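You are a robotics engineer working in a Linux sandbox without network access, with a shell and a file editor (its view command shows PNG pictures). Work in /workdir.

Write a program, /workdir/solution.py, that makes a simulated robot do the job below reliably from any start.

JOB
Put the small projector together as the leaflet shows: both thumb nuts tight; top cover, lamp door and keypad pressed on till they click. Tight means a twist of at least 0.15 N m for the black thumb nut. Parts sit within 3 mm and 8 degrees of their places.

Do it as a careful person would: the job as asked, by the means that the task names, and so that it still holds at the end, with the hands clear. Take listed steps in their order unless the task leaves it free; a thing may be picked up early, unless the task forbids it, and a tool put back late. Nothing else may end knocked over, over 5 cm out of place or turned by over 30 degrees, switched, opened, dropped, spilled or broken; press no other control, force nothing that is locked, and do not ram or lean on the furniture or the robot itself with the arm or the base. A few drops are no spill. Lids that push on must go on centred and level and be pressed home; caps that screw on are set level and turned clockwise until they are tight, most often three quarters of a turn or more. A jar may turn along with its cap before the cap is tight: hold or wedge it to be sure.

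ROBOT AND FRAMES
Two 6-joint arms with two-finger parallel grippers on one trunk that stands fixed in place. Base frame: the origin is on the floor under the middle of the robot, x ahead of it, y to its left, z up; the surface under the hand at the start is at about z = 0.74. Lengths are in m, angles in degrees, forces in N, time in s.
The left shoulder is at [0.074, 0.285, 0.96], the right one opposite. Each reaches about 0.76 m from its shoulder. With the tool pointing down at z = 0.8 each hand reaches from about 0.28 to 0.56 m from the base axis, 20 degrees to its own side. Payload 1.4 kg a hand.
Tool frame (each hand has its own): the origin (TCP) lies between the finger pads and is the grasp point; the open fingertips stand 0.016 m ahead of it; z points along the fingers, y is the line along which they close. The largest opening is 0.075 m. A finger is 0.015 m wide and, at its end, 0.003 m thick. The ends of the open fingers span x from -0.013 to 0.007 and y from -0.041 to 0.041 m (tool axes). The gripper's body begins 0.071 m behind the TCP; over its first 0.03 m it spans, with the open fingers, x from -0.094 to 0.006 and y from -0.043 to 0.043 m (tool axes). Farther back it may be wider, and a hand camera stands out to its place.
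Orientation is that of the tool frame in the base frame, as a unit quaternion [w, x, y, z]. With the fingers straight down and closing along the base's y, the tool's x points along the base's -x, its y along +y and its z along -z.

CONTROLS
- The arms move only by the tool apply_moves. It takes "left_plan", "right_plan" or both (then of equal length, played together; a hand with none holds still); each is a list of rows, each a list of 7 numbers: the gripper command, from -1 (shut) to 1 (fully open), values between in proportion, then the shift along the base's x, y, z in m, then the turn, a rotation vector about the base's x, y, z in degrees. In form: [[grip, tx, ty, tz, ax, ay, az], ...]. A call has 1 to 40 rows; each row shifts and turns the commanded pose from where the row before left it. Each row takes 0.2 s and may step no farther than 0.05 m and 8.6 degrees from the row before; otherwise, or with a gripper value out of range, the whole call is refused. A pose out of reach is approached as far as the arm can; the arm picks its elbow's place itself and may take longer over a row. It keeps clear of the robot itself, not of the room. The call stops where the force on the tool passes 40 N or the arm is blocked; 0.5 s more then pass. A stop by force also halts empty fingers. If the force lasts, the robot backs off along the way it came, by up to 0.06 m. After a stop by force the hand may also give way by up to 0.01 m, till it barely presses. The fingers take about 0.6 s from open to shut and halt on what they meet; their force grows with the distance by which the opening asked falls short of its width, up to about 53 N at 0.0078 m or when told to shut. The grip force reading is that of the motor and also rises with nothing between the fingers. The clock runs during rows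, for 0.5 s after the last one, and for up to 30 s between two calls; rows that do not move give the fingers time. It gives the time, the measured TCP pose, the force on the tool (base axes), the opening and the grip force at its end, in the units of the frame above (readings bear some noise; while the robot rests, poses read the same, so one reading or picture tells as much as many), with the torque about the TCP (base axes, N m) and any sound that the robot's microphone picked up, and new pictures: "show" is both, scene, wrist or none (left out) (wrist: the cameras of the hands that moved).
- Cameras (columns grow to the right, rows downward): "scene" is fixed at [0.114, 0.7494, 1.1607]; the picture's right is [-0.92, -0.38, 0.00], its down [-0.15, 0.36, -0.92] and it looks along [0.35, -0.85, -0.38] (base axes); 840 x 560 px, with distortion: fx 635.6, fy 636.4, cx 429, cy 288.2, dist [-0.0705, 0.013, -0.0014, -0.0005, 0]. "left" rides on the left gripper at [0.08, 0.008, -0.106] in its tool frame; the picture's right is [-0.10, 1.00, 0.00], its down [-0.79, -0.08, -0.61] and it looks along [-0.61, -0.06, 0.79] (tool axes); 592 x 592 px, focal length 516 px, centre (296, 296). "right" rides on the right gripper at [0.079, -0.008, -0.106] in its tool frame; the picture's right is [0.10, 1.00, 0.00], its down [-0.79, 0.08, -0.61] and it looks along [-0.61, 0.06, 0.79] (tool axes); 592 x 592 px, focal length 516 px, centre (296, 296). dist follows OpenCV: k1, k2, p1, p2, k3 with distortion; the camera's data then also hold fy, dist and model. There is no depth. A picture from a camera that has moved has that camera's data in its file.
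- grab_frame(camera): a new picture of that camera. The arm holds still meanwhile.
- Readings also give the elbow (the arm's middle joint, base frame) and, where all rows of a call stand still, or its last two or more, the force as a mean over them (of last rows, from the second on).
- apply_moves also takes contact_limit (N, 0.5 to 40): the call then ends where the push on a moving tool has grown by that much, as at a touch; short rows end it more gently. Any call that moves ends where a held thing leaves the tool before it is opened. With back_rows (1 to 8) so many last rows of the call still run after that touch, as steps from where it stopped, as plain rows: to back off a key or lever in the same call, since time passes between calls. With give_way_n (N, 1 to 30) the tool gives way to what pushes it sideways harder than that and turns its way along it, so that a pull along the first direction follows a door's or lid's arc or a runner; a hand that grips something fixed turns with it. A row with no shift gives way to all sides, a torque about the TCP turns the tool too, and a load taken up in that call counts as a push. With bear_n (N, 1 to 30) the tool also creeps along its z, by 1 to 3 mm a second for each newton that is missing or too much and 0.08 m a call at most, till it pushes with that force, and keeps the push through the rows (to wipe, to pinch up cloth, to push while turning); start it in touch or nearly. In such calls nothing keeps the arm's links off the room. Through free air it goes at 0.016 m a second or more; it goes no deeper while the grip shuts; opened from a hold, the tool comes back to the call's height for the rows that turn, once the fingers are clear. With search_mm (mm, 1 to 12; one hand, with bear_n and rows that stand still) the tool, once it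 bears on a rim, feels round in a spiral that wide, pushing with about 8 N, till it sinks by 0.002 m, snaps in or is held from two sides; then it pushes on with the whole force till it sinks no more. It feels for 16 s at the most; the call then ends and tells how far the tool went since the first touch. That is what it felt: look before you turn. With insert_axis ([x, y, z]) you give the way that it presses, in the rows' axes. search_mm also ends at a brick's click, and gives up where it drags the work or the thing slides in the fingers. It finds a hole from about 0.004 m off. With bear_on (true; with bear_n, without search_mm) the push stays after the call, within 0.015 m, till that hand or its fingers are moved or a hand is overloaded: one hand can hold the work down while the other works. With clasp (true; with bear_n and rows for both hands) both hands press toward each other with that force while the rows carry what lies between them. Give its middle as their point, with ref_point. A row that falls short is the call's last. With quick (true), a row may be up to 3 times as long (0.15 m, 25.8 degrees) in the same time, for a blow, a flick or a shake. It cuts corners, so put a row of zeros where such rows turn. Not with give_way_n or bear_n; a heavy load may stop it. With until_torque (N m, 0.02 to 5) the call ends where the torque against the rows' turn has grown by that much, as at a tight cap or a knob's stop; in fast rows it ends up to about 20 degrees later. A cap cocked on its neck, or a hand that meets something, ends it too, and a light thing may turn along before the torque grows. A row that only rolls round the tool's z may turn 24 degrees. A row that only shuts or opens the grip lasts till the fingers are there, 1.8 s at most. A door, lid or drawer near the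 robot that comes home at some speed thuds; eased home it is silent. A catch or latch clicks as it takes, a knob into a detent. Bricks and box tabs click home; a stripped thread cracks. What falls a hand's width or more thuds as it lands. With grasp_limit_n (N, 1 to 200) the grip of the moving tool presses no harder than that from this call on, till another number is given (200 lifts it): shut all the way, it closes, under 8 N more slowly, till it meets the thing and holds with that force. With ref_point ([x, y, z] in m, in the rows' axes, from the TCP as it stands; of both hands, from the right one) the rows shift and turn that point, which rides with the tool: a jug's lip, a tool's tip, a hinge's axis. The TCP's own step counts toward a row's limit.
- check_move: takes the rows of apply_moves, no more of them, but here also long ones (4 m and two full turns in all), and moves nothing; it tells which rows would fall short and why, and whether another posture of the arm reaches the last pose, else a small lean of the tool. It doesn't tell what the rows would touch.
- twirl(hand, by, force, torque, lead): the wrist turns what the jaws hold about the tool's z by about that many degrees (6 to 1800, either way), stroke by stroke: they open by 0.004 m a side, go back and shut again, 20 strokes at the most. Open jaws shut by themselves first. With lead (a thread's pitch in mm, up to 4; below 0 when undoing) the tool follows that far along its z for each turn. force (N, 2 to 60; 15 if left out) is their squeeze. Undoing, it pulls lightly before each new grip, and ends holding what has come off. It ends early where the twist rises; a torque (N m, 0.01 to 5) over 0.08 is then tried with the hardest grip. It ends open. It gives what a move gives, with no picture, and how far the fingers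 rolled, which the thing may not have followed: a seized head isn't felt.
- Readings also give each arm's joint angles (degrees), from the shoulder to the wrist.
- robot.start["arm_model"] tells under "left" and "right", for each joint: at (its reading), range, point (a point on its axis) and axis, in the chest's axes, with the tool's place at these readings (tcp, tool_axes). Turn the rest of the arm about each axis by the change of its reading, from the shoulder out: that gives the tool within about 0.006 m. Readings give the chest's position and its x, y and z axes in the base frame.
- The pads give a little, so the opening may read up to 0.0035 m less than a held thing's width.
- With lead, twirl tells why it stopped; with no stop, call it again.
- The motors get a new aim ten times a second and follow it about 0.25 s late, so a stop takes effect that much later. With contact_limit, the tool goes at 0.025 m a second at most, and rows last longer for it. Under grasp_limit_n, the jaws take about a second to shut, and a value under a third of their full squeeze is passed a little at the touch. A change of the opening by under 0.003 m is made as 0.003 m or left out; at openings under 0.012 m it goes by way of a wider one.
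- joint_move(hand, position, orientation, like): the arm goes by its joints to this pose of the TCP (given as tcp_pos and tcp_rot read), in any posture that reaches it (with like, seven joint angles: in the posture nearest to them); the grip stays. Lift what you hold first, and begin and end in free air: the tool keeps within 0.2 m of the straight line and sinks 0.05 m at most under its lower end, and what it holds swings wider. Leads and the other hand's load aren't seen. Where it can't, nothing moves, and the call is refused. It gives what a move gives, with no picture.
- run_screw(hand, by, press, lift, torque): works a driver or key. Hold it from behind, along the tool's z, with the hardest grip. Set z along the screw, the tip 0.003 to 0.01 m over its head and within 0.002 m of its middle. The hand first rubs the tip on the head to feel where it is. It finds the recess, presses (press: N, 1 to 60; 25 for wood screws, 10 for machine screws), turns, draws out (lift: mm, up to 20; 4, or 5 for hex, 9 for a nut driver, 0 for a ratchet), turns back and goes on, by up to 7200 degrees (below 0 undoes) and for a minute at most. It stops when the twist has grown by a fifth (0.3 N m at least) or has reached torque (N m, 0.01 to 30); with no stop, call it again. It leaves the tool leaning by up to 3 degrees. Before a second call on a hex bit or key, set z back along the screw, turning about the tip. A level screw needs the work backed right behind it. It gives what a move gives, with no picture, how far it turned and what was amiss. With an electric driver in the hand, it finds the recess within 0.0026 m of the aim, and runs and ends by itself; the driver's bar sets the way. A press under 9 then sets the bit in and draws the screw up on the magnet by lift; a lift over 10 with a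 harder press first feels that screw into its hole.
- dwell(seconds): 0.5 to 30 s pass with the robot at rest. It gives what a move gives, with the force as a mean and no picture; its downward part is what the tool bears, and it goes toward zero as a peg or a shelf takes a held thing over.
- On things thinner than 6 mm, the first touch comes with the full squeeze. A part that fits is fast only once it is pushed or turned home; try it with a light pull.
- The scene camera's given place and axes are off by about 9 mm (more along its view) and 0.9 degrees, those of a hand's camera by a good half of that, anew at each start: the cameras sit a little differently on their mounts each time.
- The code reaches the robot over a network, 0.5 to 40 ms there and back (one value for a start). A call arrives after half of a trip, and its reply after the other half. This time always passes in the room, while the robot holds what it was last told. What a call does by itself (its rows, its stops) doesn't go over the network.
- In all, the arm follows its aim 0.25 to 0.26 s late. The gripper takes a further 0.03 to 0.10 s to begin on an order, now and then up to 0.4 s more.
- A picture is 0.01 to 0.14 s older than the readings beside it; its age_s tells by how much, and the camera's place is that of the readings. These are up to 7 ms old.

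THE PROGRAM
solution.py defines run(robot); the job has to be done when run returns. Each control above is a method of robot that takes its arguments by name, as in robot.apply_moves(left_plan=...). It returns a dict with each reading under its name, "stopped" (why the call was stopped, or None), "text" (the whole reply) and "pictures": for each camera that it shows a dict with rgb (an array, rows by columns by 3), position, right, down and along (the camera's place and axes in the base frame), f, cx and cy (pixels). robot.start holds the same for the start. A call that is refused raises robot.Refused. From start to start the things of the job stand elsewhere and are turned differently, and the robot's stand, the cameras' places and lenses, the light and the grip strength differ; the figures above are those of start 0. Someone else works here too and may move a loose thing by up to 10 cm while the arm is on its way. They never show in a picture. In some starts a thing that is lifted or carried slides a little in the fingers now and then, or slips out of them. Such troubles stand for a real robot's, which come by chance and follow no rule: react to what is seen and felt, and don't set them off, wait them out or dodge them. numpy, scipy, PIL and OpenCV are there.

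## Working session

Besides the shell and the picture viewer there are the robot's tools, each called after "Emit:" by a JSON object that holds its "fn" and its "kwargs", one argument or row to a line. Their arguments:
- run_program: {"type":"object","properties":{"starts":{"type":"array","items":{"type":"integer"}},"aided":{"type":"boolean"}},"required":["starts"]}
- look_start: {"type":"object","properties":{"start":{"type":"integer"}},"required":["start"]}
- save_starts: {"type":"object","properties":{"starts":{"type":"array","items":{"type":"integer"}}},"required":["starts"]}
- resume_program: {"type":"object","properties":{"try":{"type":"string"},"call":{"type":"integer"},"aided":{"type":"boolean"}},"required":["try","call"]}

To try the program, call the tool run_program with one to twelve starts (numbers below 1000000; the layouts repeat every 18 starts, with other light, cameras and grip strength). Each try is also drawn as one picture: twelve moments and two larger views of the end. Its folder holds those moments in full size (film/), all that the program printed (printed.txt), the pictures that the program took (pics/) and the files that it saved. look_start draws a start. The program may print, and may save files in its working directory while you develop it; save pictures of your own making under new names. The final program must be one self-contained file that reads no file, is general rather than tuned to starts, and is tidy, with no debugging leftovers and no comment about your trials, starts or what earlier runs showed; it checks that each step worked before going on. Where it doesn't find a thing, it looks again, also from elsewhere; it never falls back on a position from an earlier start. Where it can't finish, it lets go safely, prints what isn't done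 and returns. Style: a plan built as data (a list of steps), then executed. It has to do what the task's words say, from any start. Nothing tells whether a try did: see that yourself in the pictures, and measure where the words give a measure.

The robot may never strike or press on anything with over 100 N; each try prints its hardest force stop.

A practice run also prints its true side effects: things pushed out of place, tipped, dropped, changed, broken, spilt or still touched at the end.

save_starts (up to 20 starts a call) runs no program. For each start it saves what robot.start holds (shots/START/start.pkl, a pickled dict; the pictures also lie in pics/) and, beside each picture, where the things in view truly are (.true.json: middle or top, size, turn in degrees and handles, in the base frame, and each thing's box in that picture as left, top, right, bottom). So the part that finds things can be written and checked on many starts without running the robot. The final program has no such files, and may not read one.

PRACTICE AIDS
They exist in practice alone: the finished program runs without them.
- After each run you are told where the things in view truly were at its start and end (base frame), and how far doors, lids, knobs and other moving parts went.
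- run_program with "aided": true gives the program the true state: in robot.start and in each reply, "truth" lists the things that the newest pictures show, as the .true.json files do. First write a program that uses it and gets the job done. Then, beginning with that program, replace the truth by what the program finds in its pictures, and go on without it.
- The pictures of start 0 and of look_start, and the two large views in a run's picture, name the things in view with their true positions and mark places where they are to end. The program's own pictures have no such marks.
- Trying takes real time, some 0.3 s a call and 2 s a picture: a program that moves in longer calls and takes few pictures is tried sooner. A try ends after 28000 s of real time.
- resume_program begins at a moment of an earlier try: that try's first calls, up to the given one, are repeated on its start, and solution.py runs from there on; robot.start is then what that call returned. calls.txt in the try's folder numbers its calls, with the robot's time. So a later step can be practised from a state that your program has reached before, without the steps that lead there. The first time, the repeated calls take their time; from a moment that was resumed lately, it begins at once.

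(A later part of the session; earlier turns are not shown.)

```bash
cd /workdir; cat src/g_arm.py src/h_plan.py
```

```text
# ---------------------------------------------------------------- the arms

LONGEST, HEADROOM = 0.513, 0.018
SLACK = np.array([0.7, 0.7, 0.7, 0.7, 0.8, 0.9])
STIFFNESS = np.radians([80, 80, 80, 10, 10, 10])
PUSHES = (8, 14, 19, 24, 29, 33, 36)


class Trouble(Exception):
    """A step did not go as it should."""


class Impossible(Exception):
    """The work cannot go on."""


class Lost(Trouble):
    """A thing is not where it was taken to be."""

    def __init__(self, thing):
        super().__init__(f"the {thing.kind.title} is not where it was")
        self.thing = thing


def tool_turn(yaw, tilt=0.0):
    """The tool pointing down, its camera behind it, and tilted ahead in the direction of yaw."""
    return rz(yaw) @ ry(-tilt) @ DOWN


def camera_pose(picture):
    axes = np.array([picture[name] for name in ("right", "down", "along")]).T
    return pose(picture["position"], Rotation.from_matrix(axes).as_matrix())


def tool_pose(reply, hand):
    w, x, y, z = reply[hand + "_tcp_rot"]
    return pose(reply[hand + "_tcp_pos"], Rotation.from_quat([x, y, z, w]).as_matrix())


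class Arm:
    """Moves one hand to true poses, and takes its pictures."""

    def __init__(self, robot, hand, world):
        self.robot, self.hand, self.side, self.world = robot, hand, SIDES[hand], world
        self.eye, self.gain, self.held, self.hold, self.heard = world.eyes[hand], None, None, None, ""
        self.take_in(robot.start)
        self.aim, self.bias, self.grip = self.read, np.zeros(6), FULL_OPENING

    def take_in(self, reply):
        self.reply, self.read = reply, tool_pose(reply, self.hand)
        self.opening = reply[self.hand + "_opening"]
        self.force, self.torque = (reply[self.hand + name][2] for name in ("_contact_force", "_wrist_torque"))
        self.heard += str(reply.get("heard") or "")
        self.eye.set_reading(self.read)

    @property
    def T(self):
        return self.eye.T

    def play(self, path, pace=1.0, **options):
        """Runs through poses as the arm reads them, and openings of the jaws; tells why it stopped early, if it did."""
        rows = []
        for item in path:
            if np.ndim(item) == 0:
                self.grip, item = item, self.aim
            shift, turning = item[:3, 3] - self.aim[:3, 3], turn_of(item[:3, :3] @ self.aim[:3, :3].T)
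            n = int(np.ceil(max(1, length(shift) / 0.049 / pace, length(turning) / 8.5 / pace)))
            grip = float(np.clip(2 * self.grip / FULL_OPENING - 1, -1, 1))
            rows += [[grip, *(shift / n).tolist(), *(turning / n).tolist()]] * n
            self.aim = item
        if pace > 1:
            options["quick"] = True
        for first in range(0, len(rows), 40):
            self.take_in(self.robot.apply_moves(**{self.hand + "_plan": rows[first:first + 40]}, **options))
            why = self.reply["stopped"] or next((text for key, text in self.reply.items() if "out of reach" in key), None)
            if why:
                self.resync()
                return why
        return None

    def move(self, path, **options):
        why = self.play(path, **options)
        if why:
            raise Trouble(why)

    def resync(self):
        self.aim, self.bias = self.read, np.zeros(6)

    def retrim(self):
        """In free air: renews the trim of the aim wherever it is off by more than friction explains."""
        lag = twist(self.aim, self.read)
        self.bias = np.where(np.abs(lag - self.bias) > (5, 5, 5, 1.5, 1.5, 1.5), lag, self.bias)

    def aim_for(self, T, push=0.0):
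        """What to command so that the soft joints hold the tool at T while it pushes straight down."""
        aim = twisted(self.eye.reading_for(T), self.bias)
        q = joints_of(self.side, aim)
        here = tool_of(self.side, q)
        levers = np.array([(tool_of(self.side, q + step) - here)[2, 3] for step in np.eye(6) * 0.1]) / np.radians(0.1)
        return tool_of(self.side, q - push * levers / STIFFNESS) @ inv(here) @ aim

    def go(self, T, **options):
        """Straight to a true pose."""
        self.move([self.aim_for(T)], **options)

    def set_grip(self, opening, **options):
        self.move([opening], **options)

    def path_between(self, A, B, level, step):
        """Poses from above A to above B at a height of the tool's centre, the joints turning evenly."""
        ends = [raised(E, max(0.0, level - E[2, 3])) for E in (A, B)]
        first, last = (posture_of(self.side, E) for E in ends)
        n = int(np.ceil(max(1, np.abs(first - last)[[0, 3, 4, 5]].max() / 160 / step, gap_between(*ends)[0] / step)))
        path = []
        for t in np.linspace(0, 1, n + 1):
            posture = first + (last - first) * t
            posture[2] += max(0.0, level - pose_of(self.side, posture)[2, 3])
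            posture[1] = min(posture[1], np.sqrt(LONGEST ** 2 - posture[2] ** 2))
            path.append(pose_of(self.side, posture))
        return path

    def outline(self, opening=None):
        """Points on the hand and on what it holds, in the tool's frame."""
        points = gripper_points(max(self.opening, self.grip) if opening is None else opening)[::4]
        if self.held is None:
            return points
        return np.vstack([points, carry(self.held.local, box_points(self.held.shape))])

    def relief(self, *without):
        return Relief([(t.shape, t.T) for t in self.world.known(*without) if not t.rides_with(self.eye)])

    def above(self, T, opening=None, spare=0.006):
        """The pose T, raised until the hand and its load are above all that is near."""
        return raised(T, max(0.0, self.relief().rise(carry(T, self.outline(opening))) + spare))

    def safe_level(self, T):
        """The lowest height of the tool's centre at which it passes over everything on its way to T."""
        relief, points, level = self.relief(), self.outline(), min(self.T[2, 3], T[2, 3])
        for P in self.path_between(self.T, T, level, 0.012):
            level = max(level, P[2, 3] + relief.rise(carry(P, points)) + HEADROOM)
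        return level

    def travel(self, T, level=0.0):
        """To a true pose, over all that is known and no lower than level."""
        level = max(level, self.safe_level(T))
        self.retrim()
        goal = self.aim_for(T)
        level += max(goal[2, 3] - T[2, 3], self.aim[2, 3] - self.T[2, 3])
        path = self.path_between(self.aim, goal, level, 0.04)
        if path[0][2, 3] > self.aim[2, 3] + 0.005:
            path.insert(0, path[0])
        if path[-1][2, 3] > goal[2, 3] + 0.015:
            path += [path[-1], raised(goal, 0.01)]
        self.move(path + [goal])

    def miss(self, T):
        return twist(self.eye.reading_for(T), self.read)

    def descend(self, T, pace=0.2):
        """Straight down to a pose, making up for what friction holds back."""
        self.go(T, pace=pace)
        lag = self.miss(T)[2]
        if lag < -1.2:
            self.bias[2] += max(lag, -5.0)
            self.go(T, pace=pace)

    def settle(self, T, tolerance, tries=6):
        """Comes down to a pose, every joint from the same side each time, and trims the aim until it is met."""
        for _ in range(tries):
            goal = self.aim_for(T)
            q = joints_of(self.side, goal)
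            up = joints_of(self.side, raised(goal, 0.002)) - q
            away = up + np.where(up < -0.02, -1, 1) * SLACK
            run_in = [tool_of(self.side, q + away * share) @ inv(tool_of(self.side, q)) @ goal for share in (1, 1, 0.6, 0.25)]
            self.move(run_in + [goal])
            miss = self.miss(T)
            if length(miss[:2]) < tolerance and abs(miss[2]) < 1.5 + tolerance and length(miss[3:]) < 0.2 + 0.6 * tolerance:
                return
            self.bias += miss * (1.0 if length(miss[:3]) > 1.5 else 0.7)

    def push(self, T):
        """Bears down at a pose, harder and harder, till a catch is heard; tells whether one was."""
        for force in PUSHES:
            if "snap" in self.heard or self.play([self.aim_for(T, force)], pace=0.3):
                break
        self.play([self.aim_for(T)], pace=0.4)
        return "snap" in self.heard

    def look(self):
        picture = self.robot.grab_frame(camera=self.hand)["pictures"][self.hand]
        view = View(picture, np.eye(4), gain=self.gain)
        self.gain = view.gain
        view.eye, view.read = self.eye, camera_pose(picture) @ inv(self.eye.mount)
        view.mask = gripper_shape(self.opening, 0.8)
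        self.world.attend(view)
        return view

    def find_fingers(self):
        """Learns where the open fingers are before the camera, from another side if need be; returns the view."""
        best = Fit(None)
        for yaw in (0, -30, 30):
            if yaw:
                self.go(self.T @ flat(0, 0, 0, yaw))
            view = self.look()
            shape, due = gripper_shape(self.opening), view.camera @ inv(self.eye.mount)
            view.fingers = []
            for nearer in (-0.008, 0, 0.008):
                fit = fit_pose(view, shape, shifted(due, view.camera[:3, 2] * nearer), belief(6, 0.4), (), 45, due)
                fit = fit_pose(view, shape, fit.T, belief(6, 0.4), (), 10, due)
                fit.T = inv(view.camera) @ fit.T
                best = max(best, fit, key=lambda fit: fit.share)
            if best.share > 0.65:
                break
        if best.share < 0.3:
            raise Impossible(f"the {self.hand} camera does not show the fingers")
        self.eye.fingers = best.T
        self.eye.set_reading(self.read)
        self.world.aim(view)
        return view


# ------------------------------------------------- choosing grips and routes

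# x, y and the height of the fingertips on the part, direction of closing, width (mm), and a cost
GRIPS = {
    "wheel": [(0, 0, 30, 0, 44, 0), (0, 0, 30, 90, 8, 0.8)],
    "optics": [(0, y, 20, 0, 56, cost) for y, cost in ((-6, 0), (4, 0.5), (15, 2), (-16, 1))] + [(0, 9.3, 35.5, 90, 24, 1.5)],
    "fan": [(0, 0, 34, 0, 50, 0), (0, 0, 34, 90, 15, 0.8), (-17, 0, 34, 90, 15, 2)],
    "lamp": [(0, 0, 36.5, 0, 8, 0.2), (0, 0, 21, 90, 46, 0), (0, 0, 21, 0, 46, 0.3),
             (0, -16, 24, 0, 46, 2), (16, 0, 24, 90, 46, 2)],
    "ballast": [(0, 0, 22, 0, 56, 0), (0, 0, 20, 90, 12, 0.5)],
    "blower": [(x, 0, 6.5, 90, 46, (x / 12) ** 2) for x in (-9, 0, 9, 16)],
    "mains": [(0, 0, 9, 90, 26, 0), (0, 0, 12, 0, 27.4, 1)],
    "filter": [(0, 0, 27, 0, 50, 0), (0, 0, 28, 90, 10, 0.8)],
    "speaker": [(0, 0, 17, 0, 36, 0), (0, 0, 17, 90, 12, 0.8)],
    "spacer": [(0, 0, 14, 0, 12, 0)],
    "video": [(0, 0, 6, 90, 23.4, 0), (0, 0, 6, 0, 24, 0.5)],
    "nut": [(0, 0, 10, 0, 22.4, 0)],
    "keypad": [(0, 0, 6.8, 90, 31, 0), (0, 0, 6.8, 0, 49, 0.3)],
    "door": [(0, 0, 10.2, 90, 6.8, 0), (0, 0, 10.2, 0, 30.4, 0.5)],
    "cover": [(30, 61.5, 33, 90, 27, 0), (-46, -66.5, 33, 90, 17, 0.5), (-88.5, -34, 33, 0, 33, 1), (78.5, 35, 33, 0, 53, 1)],
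    "case": [(x, s * 73.5, 13, 90, 3, abs(x) / 80) for x in (-75, -40, -10, 20, 75) for s in BOTH if (x, s) != (20, -1)]
            + [(s * 103.5, y, 13, 0, 3, 1) for y in (-50, 6) for s in BOTH],
}
TILTS = (-20, -10, 0, 10, 18, 25, 32, 38, 44, 50, 56, 62)
FINGERTIP = np.array([0.0, 0.0, 0.016])
TIGHT_ROOM = 0.0025
HOP = 3.0
YAWS = np.arange(0, 360, 15)


class Grip:
    """The tool's pose in a part's frame, the width between the fingers, and a cost."""

    def __init__(self, G, width, cost=0.0):
        self.G, self.width, self.cost = G, width, cost

    def opening(self, room):
        return float(np.clip(self.width + 2 * room, 0.0125, FULL_OPENING))

    def clearance(self, relief, T):
        return relief.clearance(carry(T @ self.G, gripper_points(self.opening(TIGHT_ROOM))))


def upright_grip(spot, yaw, tilt, width, cost):
    R = tool_turn(yaw, tilt)
    tip = np.asarray(spot, float) + (0, 0, 6 * abs(np.sin(np.radians(tilt))))
    tip[:2] += rz(yaw)[:2, 0] * 5 * np.sin(np.radians(tilt))
    return Grip(pose(tip / 1000 - R @ FINGERTIP, R), width / 1000, cost)


@functools.cache
def grips_of(kind):
    """The grips on an upright part, but for those that its symmetry repeats."""
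    own = Relief([(KINDS[kind].shape, np.eye(4))], ground=0.0)
    ways = (90, -90) if KINDS[kind].symmetry == 1 else (90,)
    grips = [upright_grip((x, y, z), angle + way, tilt, width, cost)
             for x, y, z, angle, width, cost in GRIPS[kind] for way in ways for tilt in TILTS]
    return [grip for grip in grips if grip.clearance(own, np.eye(4))]


def righting_grips(thing):
    """Grips on a part that lies on its side; they close along the axis about which it stands up."""
    up = np.r_[thing.T[2, :2], 0] / length(thing.T[2, :2])
    axis, corners, grips = np.cross(up, (0, 0, 1)), thing.shape.solids[0].corners, []
    tip = corners.mean(0) * (1, 1, 1.4) + up * max(0.0, 0.0068 - np.ptp(corners @ up) / 2)
    for way in BOTH:
        for tilt in np.radians((34, 40, 45, 50, 56)):
            z = -np.cos(tilt) * up - (0, 0, np.sin(tilt))
            R = np.c_[np.cross(way * axis, z), way * axis, z]
            grips.append(Grip(pose(tip - R @ FINGERTIP, R), float(np.ptp(corners @ axis))))
    return grips


def copies(kind, T):
    """The poses in which a part looks as it does at T."""
    count = KINDS[kind].symmetry
    return np.array([T @ flat(0, 0, 0, 360 * k / count) for k in range(count)])


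def strain(arm, T):
    """Costs for how awkward true tool poses are for the arm; infinite where they are out of reach."""
    x = arm.eye.numbers
    read = T @ inv(arm.eye.mount @ twisted(np.eye(4), x[12:18]) @ arm.eye.fingers)
    read[..., :3, 3] -= x[7:10] / 1000
    posture = posture_of(arm.side, read)
    spare = LONGEST - np.hypot(posture[1], np.maximum(-posture[2], posture[2] + 0.05))
    q = np.moveaxis(joints_at(arm.side, posture), 0, -1) - x[:6]
    room = np.minimum(q - JOINT_LOW, JOINT_HIGH - q).min(-1)
    camera = T[..., 0, :3] @ CAMERA_SPOT + T[..., 0, 3]
    cost = (2 * np.maximum(0, 1 - spare / 0.04) ** 2 + np.maximum(0, 1 - room / 15) + np.maximum(0, 0.26 - posture[1]) / 0.05
            + (np.maximum(0, np.abs(posture[4]) - 20) / 25) ** 2)
    return np.where((spare > 0) & (room > 3) & (camera > 0.228) & (posture[1] > 0.16), cost, np.inf)


def tilt_of(T):
    """How far tool poses are tilted toward their camera's side."""
    return -np.degrees(np.arcsin(np.clip(T[..., 2, 0], -1, 1)))


def bench_cost(arm, T):
    return strain(arm, T) + (tilt_of(T) / 55) ** 2


def seat_cost(arm, kind, T):
    """Costs for tool poses that put a part into its place; a nut needs an upright hand that can turn."""
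    cost = strain(arm, T) + ((tilt_of(T) + 3) / 17) ** 2
    if kind != "nut":
        return cost
    stroke = np.max([strain(arm, T @ flat(0, 0, 0, angle)) for angle in (-50, 50)], 0)
    return np.where(np.abs(tilt_of(T)) < 2.5, cost + stroke, np.inf)


def swing_of(arm, T):
    """The angles between which the hand can roll about its own axis from a pose."""
    angles = np.arange(-240, 241, 5)
    blocked = strain(arm, T @ np.array([flat(0, 0, 0, angle) for angle in angles])) > 3.5
    return angles[blocked & (angles <= 0)].max(initial=-240) + 15, angles[blocked & (angles >= 0)].min(initial=240) - 15


def cheapest(bounds, extra, most=400):
    """The index at which bounds plus a costly extra is least, and that sum."""
    best, least = None, np.inf
    order = np.argsort(bounds, axis=None)[:most]
    for index in zip(*np.unravel_index(order, bounds.shape)):
        if bounds[index] >= least:
            break
        value = bounds[index] + extra(*index)
        if value < least:
            best, least = index, value
    return best, least


def spots_for(kind, room, bench, step=0.024):
    """Upright poses on the bench, by places and yaws, and how far each keeps from what is in the way."""
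    every = round(step / bench.CELL)
    places = bench.points[::every, ::every][room[::every, ::every] > 0.004]
    places = places[np.min([np.hypot(*(places - shoulder(side)[:2]).T) for side in SIDES.values()], 0) < 0.62]
    poses = np.array([[flat(0, 0, BENCH, yaw) for yaw in YAWS]] * len(places)).reshape(-1, len(YAWS), 4, 4)
    poses[..., :2, 3] = places[:, None]
    foot = np.unique(box_points(KINDS[kind].shape, 0.012)[:, :2], axis=0)
    turned = np.array([foot @ rz(yaw)[:2, :2].T for yaw in YAWS])
    return poses, np.array([room[bench.cells(turned + place)].min(1) for place in places]).reshape(-1, len(YAWS))


class Route:
    """The ways of a thing to its goals: straight, or by way of free spots where it is gripped anew."""

    def __init__(self, job, thing, goals, final, reserved=()):
        """With reserved, a scene that is yet to come about, the thing is only to be moved out of its way."""
        self.job, self.thing, self.goals, self.final = job, thing, goals, final
        scene = [(t.shape, t.T) for t in job.world.known(thing) if not t.rides_with(thing)]
        self.scene, self.relief, self.spots_only = scene + list(reserved), Relief(scene), bool(reserved)
        self.around_goal = Relief(reserved) if reserved else self.relief
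        self.hands = [(arm, grip) for arm in job.arms.values() for grip in grips_of(thing.sort)]
        self.spots = self.onward = None

    def to_goal(self, arm, grip):
        """The best goal for a thing held so, and its cost."""
        index, cost = cheapest(self.final(arm, self.goals @ grip.G),
                               lambda k: SQUEEZE_COST[grip.clearance(self.around_goal, self.goals[k])], 40)
        return index and self.goals[index], cost

    def study_spots(self):
        """For each free spot, the cost of going on from there with each hand and grip."""
        bench, count = self.job.bench, self.thing.kind.symmetry
        poses, margins = spots_for(self.thing.sort, bench.room(self.scene), bench)
        roomy = margins.max(1) > 0.016
        self.spots, margins = poses[roomy], margins[roomy]
        self.crowding = np.where(margins > 0.016, 1.5 * np.maximum(0, 1 - margins / 0.05) ** 2, np.inf)
        costs = np.stack([bench_cost(arm, self.spots @ grip.G) for arm, grip in self.hands], -1)
        gripping = np.array([grip.cost for _, grip in self.hands])
        ahead = np.array([self.to_goal(*hand)[1] for hand in self.hands])
        for _ in range(2):
            self.onward = (costs + gripping + ahead).reshape(len(costs), count, len(YAWS) // count, len(self.hands))
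            remaining = np.tile(self.onward.min((1, 3)), count) + self.crowding + HOP
            ahead = np.minimum(ahead, (costs + remaining[..., None]).min((0, 1), initial=np.inf))
        self.remaining = remaining

    def to_spot(self, arm, grip):
        """The best free spot for a thing held so, and the cost of the whole way from there."""
        if self.spots is None:
            self.study_spots()

        def squeezes(place, yaw):
            onward = self.onward[place, :, yaw % self.onward.shape[2]]
            turned = self.spots[place, yaw % self.onward.shape[2]::self.onward.shape[2]]
            again = cheapest(onward, lambda k, m: SQUEEZE_COST[self.hands[m][1].clearance(self.relief, turned[k])], 12)[1]
            return SQUEEZE_COST[grip.clearance(self.relief, self.spots[place, yaw])] + again - onward.min()

        index, cost = cheapest(bench_cost(arm, self.spots @ grip.G) + self.remaining, squeezes, 30)
        return index and self.spots[index], cost

    def destination(self, arm, grip):
        """Where a thing held so should go next, whether that is a goal, and the cost."""
        goal, straight = (None, np.inf) if self.spots_only else self.to_goal(arm, grip)
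        spot, roundabout = (None, np.inf) if straight < HOP + 1 else self.to_spot(arm, grip)
        return (goal, True, straight) if straight <= roundabout else (spot, False, roundabout)

    def first_grip(self, shunned=()):
        """The arm and grip with which to take the thing, its pose as that grip sees it, and the cost."""
        thing, options = self.thing, []
        lying = lean_of(thing.T) > 45
        starts = thing.T[None] if lying else copies(thing.sort, thing.T)
        hands = [(arm, grip) for arm in self.job.arms.values() for grip in righting_grips(thing)] if lying else self.hands
        for arm, grip in hands:
            tools = starts @ grip.G
            repeats = sum((np.abs(tools - T).max((1, 2)) < 0.1) * 2.5 for T in shunned)
            index, cost = cheapest(bench_cost(arm, tools) + grip.cost + repeats,
                                   lambda k: SQUEEZE_COST[grip.clearance(self.relief, starts[k])])
            if index:
                options.append((cost, arm, grip, starts[index]))
        best = (None, None, None, np.inf)
        for spots in (False, True):
            for cost, arm, grip, start in sorted(options, key=lambda option: option[0]):
                if cost + HOP * spots < best[3] and (spots or not self.spots_only):
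                    total = cost + (self.to_spot if spots else self.to_goal)(arm, grip)[1]
                    best = (arm, grip, start, total) if total < best[3] else best
        return best


def seated_scene(T, before):
    """The case at T with all that goes into it before the named part."""
    names = list(SEATS)[:list(SEATS).index(before)]
    return [(KINDS["case"].shape, T)] + [(KINDS[name.split()[0]].shape, T @ SEATS[name].in_case) for name in names]


def work_costs(job, places):
    """For poses of the case, the summed cost of fitting all parts that are still loose."""
    total = np.zeros(len(places))
    loose = [job.world[name] for name in SEATS if not job.world[name].fitted]
    for thing in sorted(loose, key=lambda thing: thing.sort != "nut"):
        relief, alive = Relief(seated_scene(np.eye(4), thing.name), ground=0.0), np.isfinite(total)
        seats = copies(thing.sort, SEATS[thing.name].in_case)[::3 if thing.kind.symmetry == ROUND else 1]
        least = np.full(alive.sum(), np.inf)
        for grip in grips_of(thing.sort):
            if not -15 < tilt_of(grip.G) < (1 if thing.sort == "nut" else 35):
                continue
            at_hand = thing.known and lean_of(thing.T) < 45
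            fetch = {arm: min(HOP + 1.5, bench_cost(arm, copies(thing.sort, thing.T) @ grip.G).min() if at_hand else np.inf)
                     for arm in job.arms.values()}
            for seat in seats:
                squeeze = SQUEEZE_COST[grip.clearance(relief, seat)] + grip.cost
                for arm in fetch if np.isfinite(squeeze) else ():
                    least = np.minimum(least, seat_cost(arm, thing.sort, places[alive] @ (seat @ grip.G)) + squeeze + fetch[arm])
        total[alive] += np.minimum(least, 25)
        total[total > total.min() + 60] = np.inf
    return total


def in_the_way(thing, places, margin=0.02):
    """Whether a thing stands where the case would at each of these poses."""
    rim = np.unique(box_points(thing.shape, 0.03)[:, :2], axis=0)
    rim = carry(thing.T, np.c_[rim, np.full(len(rim), thing.kind.middle[2])])
    local = (rim[:, :2] - places[..., None, :2, 3]) @ places[..., :2, :2]
    return np.any(np.all(np.abs(local) < KINDS["case"].size[:2] / 2 + margin, -1), -1)


def best_case_place(job):
    """Where the case should stand for the work: its present pose, if moving it is not worth the trouble."""
    world, case = job.world, job.world["case"]
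    others = [t for t in world.known(case) if t.parent is not case]
    fixed = [t for t in others if t.sort in ("holder", "cover", "leaflet")]
    places, margins = spots_for("case", job.bench.room([(t.shape, t.T) for t in fixed]), job.bench, 0.02)
    places, margins = places[margins > 0.018], margins[margins > 0.018]
    moving = np.min([bench_cost(arm, case.T @ grip.G) + bench_cost(arm, places @ grip.G) + grip.cost
                     for arm in job.arms.values() for grip in grips_of("case")
                     if np.isfinite(strain(arm, case.T @ grip.G))] + [np.full(len(places), np.inf)], 0)
    moving += HOP + np.maximum(0, 1 - margins / 0.04) * 2
    moving += sum(in_the_way(thing, places) * (HOP + 1) for thing in others if thing not in fixed)
    places, moving = np.concatenate([case.T[None], places[np.isfinite(moving)]]), np.r_[0, moving[np.isfinite(moving)]]
    return places[np.argmin(moving + work_costs(job, places))]


class Lookouts:
    """Tool poses high over the bench, their costs, and how well each shows each place on the bench."""

    def __init__(self, arm, view, places):
        poses = np.array([pose((x, y, z), tool_turn(np.degrees(np.arctan2(y - 0.3 * arm.side, x - 0.06)) + by, tilt))
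                          for x in np.arange(0.28, 0.64, 0.07) for y in np.arange(-0.15, 0.56, 0.07) * arm.side
                          for z in (0.92, 1.0) for by in range(-90, 91, 30) for tilt in (-20, -5, 10, 25)])
        costs = strain(arm, poses)
        self.poses, self.costs, self.places = poses[costs < 2.5], costs[costs < 2.5], places
        self.view, self.to_camera = view.without_colours(), inv(arm.eye.fingers)
        self.blind = cv2.dilate(np.pad(view.hidden, 1, constant_values=1).astype(np.uint8), disc(30))[1:-1, 1:-1]
        self.shown = np.array([self.shown_from(T) for T in self.poses], np.float32)

    def shown_from(self, T):
        camera = T @ self.to_camera
        column, row = np.clip(self.view.pixels(carry(inv(camera), self.places)), 0, np.array(self.view.size) - 1).astype(int).T
        sight = self.places - camera[:3, 3]
        distance = np.linalg.norm(sight, axis=1)
        return ((1 - self.blind[row, column]) * np.clip((0.65 - distance) / 0.2, 0, 1)
                * np.clip((-sight[:, 2] / distance - 0.42) / 0.25, 0, 1))

    def best(self, T, interest, puzzling, costs):
        """The index of the lookout that shows the most for the way to it from T, and that gain.

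        Puzzling things, of which it is not known which way they face, should be seen from that side."""
        gains = self.shown @ interest
        for thing in puzzling:
            sight = thing.middle - (self.poses @ self.to_camera)[:, :3, 3]
            side = np.abs(sight @ thing.T[:3, 1]) / np.linalg.norm(sight, axis=1)
            gains += 40 * side ** 2 * self.shown[:, np.linalg.norm(self.places - thing.middle, axis=1).argmin()]
        way = np.linalg.norm(self.poses[:, :3, 3] - T[:3, 3], axis=1) + 0.2 * np.linalg.norm(self.poses[:, :3, 0] - T[:3, 0], axis=1)
        gains /= 1 + 0.1 * costs + 0.5 * way
        return gains.argmax(), gains.max()
```

```bash
cd /workdir; cat src/i_scout.py; cat src/k_run.py
```

```text
# ---------------------------------------------------------------- looking

NUDGED = np.array([5, 5, 0, 0, 0, 6])
IN_HAND = np.array([0.6, 0.3, 0.6, 0.4, 0.8, 0.4])
SLID = np.array([5, 0.5, 5, 2, 9, 2])


def overlap(*pair):
    """Whether two things would take up the same room."""
    small, large = sorted(pair, key=lambda thing: length(thing.kind.size))
    points = carry(inv(large.T) @ small.T, small.kind.middle + (box_points(small.shape, 0.01) - small.kind.middle) * 0.7)
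    inside = np.all((points > large.shape.low - (0, 0, 0.02)) & (points < large.shape.high), 1)
    return inside.any() and (large.sort != "holder" or small.sort in LARGE)


def first_guess(kind):
    """Spreads of the pose of a thing that has just been found; a small one may stand on the holder."""
    return (40, 40, 0.2, 0.2, 0.2, 12) if kind in LARGE else (40, 40, 5, 3.5, 3.5, 12)


class Scout:
    """The robot at its bench: what it knows of it, and how it finds out more."""

    def __init__(self, robot):
        start = robot.start
        self.world = Map({hand: inv(tool_pose(start, hand)) @ camera_pose(start["pictures"][hand]) for hand in SIDES})
        self.arms = {hand: Arm(robot, hand, self.world) for hand in SIDES}
        self.bench = Bench(scene_view(start["pictures"]["scene"]))
        self.robot, self.working, self.lookouts = robot, None, {}

    def park(self, arm):
        arm.travel(pose((0.3, 0.55 * arm.side, 0.96), tool_turn(40 * arm.side)), 0.93)

    def use(self, arm):
        """Gives the room over the bench to one arm."""
        if self.working not in (None, arm):
            self.park(self.working)
        self.working = arm

    def in_sight(self, arm):
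        return sorted(self.world.in_sight(self.view), key=lambda thing: (thing is not arm.held, -length(thing.kind.size)))

    def see(self, arm, *wanted):
        """Takes a picture and learns from all that it shows; tells whether the wanted things are in it."""
        self.view, self.fits = view, fits = arm.look(), {}
        for thing in self.in_sight(arm):
            if thing is arm.held:
                self.world.loosen(thing, IN_HAND)
            fits[thing] = self.world.observe(view, thing)
            if not fits[thing].good and (thing in wanted or thing is arm.held):
                fits[thing] = self.world.observe(view, thing, SLID if thing is arm.held else NUDGED)
        return all(thing in fits and fits[thing].good for thing in wanted)

    def confirm(self, arm, confirmed):
        """Adds to a set the things that the last picture shows just where they are taken to be."""
        world, view = self.world, self.view
        for thing in self.in_sight(arm):
            if thing not in confirmed and world.reach(view, thing, world.doubt(view, thing)[1]) < 24:
                fit = world.match(view, thing)
                if fit.count >= 30 and fit.surprise < 35 and fit.share >= (0.72 if thing.merit else 0.5):
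                    world.learn(view, thing, fit)
                    confirmed.add(thing)

    def try_out(self, kind, T, others):
        """Fits a supposed thing to the last picture; returns it with its merit, which is zero for a poor fit."""
        thing = self.world.trial(kind, self.world.resting(kind, T), first_guess(kind))
        scene = [(other.shape, other.T) for other in others]
        fit = self.world.match(self.view, thing, T, others=scene)
        if fit.count >= 40 and fit.share > 0.68 and fit.surprise < 25:
            agreed, shown = resemblance(self.view, thing.shape, fit.T, scene)
            free = stands_free(self.view, thing.shape, fit.T, [(t.shape, t.T) for t in others if t.sort != "holder"])
            merit = fit.share * agreed * fit.count ** 0.2 * min(1.0, free / 0.75)
            thing.merit = merit * (merit > 1.05 and shown > (0.35 if kind in LARGE else 0.6))
        thing.local = fit.T
        return thing

    def adopt(self, found, confirmed):
        """Enters a thing that was found into the map: as one that is known already, or in place of weaker claims."""
        world, view = self.world, self.view
        standing = [t for t in world.things.values() if t.parent is None and t.sort != "leaflet"]
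        twins = [t for t in standing if t.sort == found.sort and t not in confirmed]
        turns = (found.T, found.T @ HALF_TURN) if found.sort in TWO_FACED else copies(found.sort, found.T)
        for thing in (t for t in twins if t.known):
            fit = world.match(view, thing, min(turns, key=lambda T: gap_between(T, thing.T)[1]))
            if fit.surprise < 35 and fit.share > 0.6:
                break
        else:
            rivals = [t for t in standing if t.known and overlap(found, t)]
            thing = min(twins, key=lambda t: (t not in rivals, t.merit), default=None)
            if thing is None or any(t.merit >= found.merit or t in confirmed for t in rivals + [thing]):
                return
            for other in rivals + [thing]:
                other.forget()
            world.put(thing, world.resting(found.sort, found.T), first_guess(found.sort))
            thing.grounded = found.sort in LARGE
            fit = world.match(view, thing, found.T)
        world.learn(view, thing, fit)
        thing.merit = max(thing.merit, found.merit)
        confirmed.add(thing)

    def scan(self, arm):
        """Takes a picture and enters into the map whatever it shows; returns the things that it shows."""
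        world, confirmed = self.world, set()
        self.view = view = arm.look()
        self.confirm(arm, confirmed)
        riding = [t for t in world.known() if t.parent is not None]
        hidden = view.hidden | view.cover([(t.shape, t.T) for t in [*confirmed, *riding] if t.sort != "holder"], 2)
        pixels = np.indices(view.size[::-1])[::-1].reshape(2, -1).T
        on_bench = self.bench.possible[self.bench.cells(view.on_level(pixels, BENCH + 0.02))] > 0
        finder, before = Finder(view, hidden, on_bench.reshape(hidden.shape)), view.camera
        kinds = {t.sort for t in world.things.values() if t not in confirmed and t.parent is None} - {"leaflet"}
        found = [self.try_out(kind, T, confirmed) for kind in sorted(kinds)
                 for stance in range(len(stances(kind))) for _, T in finder.sightings(kind, stance)]
        for thing in sorted((thing for thing in found if thing.merit), key=lambda thing: -thing.merit):
            thing = self.try_out(thing.sort, view.camera @ inv(before) @ thing.T, confirmed)
            if thing.merit:
                self.adopt(thing, confirmed)
        self.confirm(arm, confirmed)
        return confirmed

    def missing(self):
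        return [thing for thing in self.world.things.values() if not thing.certain and thing.sort != "leaflet"]

    def search(self, interest, done):
        """Looks wherever there is most of interest, till the gain that is left says it is done; returns the views."""
        bench, views = self.bench, []
        interest = (interest * bench.possible)[bench.COARSE].ravel()
        costs = {arm: spots.costs.copy() for arm, spots in self.lookouts.items() if arm.held is None or arm.held.sort not in LARGE}
        for _ in range(32):
            puzzling = [thing for thing in self.missing() if thing.known]
            options = [(*self.lookouts[arm].best(arm.T, interest, puzzling, costs[arm]), arm) for arm in costs]
            index, gain, arm = max(options, key=lambda option: option[1] * (1.0 if option[2] is self.working else 0.45))
            if done(gain):
                break
            self.use(arm)
            arm.travel(self.lookouts[arm].poses[index], 0.92)
            costs[arm][index] += 10
            shown = [(thing.shape, thing.T) for thing in self.scan(arm) if thing.certain and thing.sort != "holder"]
            odd = bench.as_shown(self.view, self.view.hidden | (self.view.bare > 0.5) | self.view.cover(shown, 10))[0]
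            odd = cv2.dilate(cv2.morphologyEx(odd, cv2.MORPH_OPEN, disc(1)), disc(5))[bench.COARSE].ravel()
            interest = interest * (1 - np.where(odd, 0.6, 0.95) * self.lookouts[arm].shown_from(arm.T))
            views.append(self.view.without_colours())
        self.ground_all()
        return views

    def ground_all(self):
        for thing in self.world.known():
            if not thing.grounded and self.world["holder"].known:
                self.world.ground(thing)
                thing.grounded = True

    def chart(self, views):
        """Notes where these views show the bare bench, and where the leaflet stands."""
        scene = [(thing.shape, thing.T) for thing in self.world.known()]
        for view in views:
            view.camera = view.eye.camera(view.read)
            self.bench.note(view, scene)
        self.bench.votes += self.bench.covered(scene)
        self.world.put(self.world["leaflet"], self.bench.leaflet_pose(scene), np.zeros(6))

    def survey(self):
        """Gets to know the hands, the bench and all that is on it."""
        for arm in self.arms.values():
            self.park(arm)
        for arm in self.arms.values():
            self.lookouts[arm] = Lookouts(arm, arm.find_fingers(), self.bench.places)
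        self.chart(self.search(self.bench.promise, lambda gain: gain < 12 and not self.missing()))
        return True

    def find(self, thing):
        """Looks for a thing, first about where it was last seen and then all over the bench."""
        near = np.zeros(self.bench.SIZE) if thing.last is None else np.sum((self.bench.points - thing.last[:2]) ** 2, -1)
        self.search(np.exp(-near / 0.09 ** 2) + 0.02, lambda gain: thing.certain)
        if not thing.known:
            raise Impossible(f"the {thing.kind.title} is nowhere to be seen")


# ---------------------------------------------------------------- the plan

Step = collections.namedtuple("Step", "words action parts")
ATTEMPTS = 14

PLAN = [
    Step("find all the parts", Job.survey, ()),
    Step("set the bottom case where the hands can work in it", Job.place_case, ()),
    Step("fit the colour wheel", Job.fit, ("wheel",)),
    Step("fit the optical unit", Job.fit, ("optics",)),
    Step("fit the exhaust fan", Job.fit, ("fan",)),
    Step("fit the lamp", Job.fit, ("lamp",)),
    Step("fit the blower", Job.fit, ("blower",)),
    Step("fit the ballast card", Job.fit, ("ballast",)),
    Step("fit the mains board", Job.fit, ("mains",)),
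    Step("fit the filter", Job.fit, ("filter",)),
    Step("fit the loudspeaker", Job.fit, ("speaker",)),
    Step("put on the first spacer", Job.fit, ("spacer 1",)),
    Step("put on the second spacer", Job.fit, ("spacer 2",)),
    Step("put on the video board", Job.fit, ("video",)),
    Step("put on the first thumb nut", Job.fit, ("nut 1",)),
    Step("tighten the first thumb nut", Job.tighten, ("nut 1",)),
    Step("put on the second thumb nut", Job.fit, ("nut 2",)),
    Step("tighten the second thumb nut", Job.tighten, ("nut 2",)),
    Step("put on the top cover", Job.fit, ("cover",)),
    Step("press the top cover home", Job.press, ("cover",)),
    Step("put in the keypad", Job.fit, ("keypad",)),
    Step("press the keypad home", Job.press, ("keypad",)),
    Step("put on the lamp door", Job.fit, ("door",)),
    Step("press the lamp door home", Job.press, ("door",)),
]
LAST_STEP = Step("take the hands clear", Job.stand_clear, ())


def carry_out(job, step):
    """Works at a step till it is seen to be done; returns why it is not, if so."""
    job.shunned, why, trouble = [], "it did not come right", None
    for _ in range(ATTEMPTS):
        try:
            if trouble is not None:
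                job.recover(getattr(trouble, "thing", None))
            trouble = None
            if step.action(job, *step.parts):
                return None
        except (Trouble, job.robot.Refused) as error:
            why, trouble = str(error), error
        except Impossible as error:
            return str(error)
    return why


def run(robot):
    job = Job(robot)
    for index, step in enumerate(PLAN):
        why = carry_out(job, step)
        if why:
            print(f"Could not {step.words}: {why}.")
            print("Not done:", "; ".join(step.words for step in PLAN[index:]))
            break
    else:
        print("The projector is put together.")
    why = carry_out(job, LAST_STEP)
    if why:
        print(f"Could not {LAST_STEP.words}: {why}.")
```

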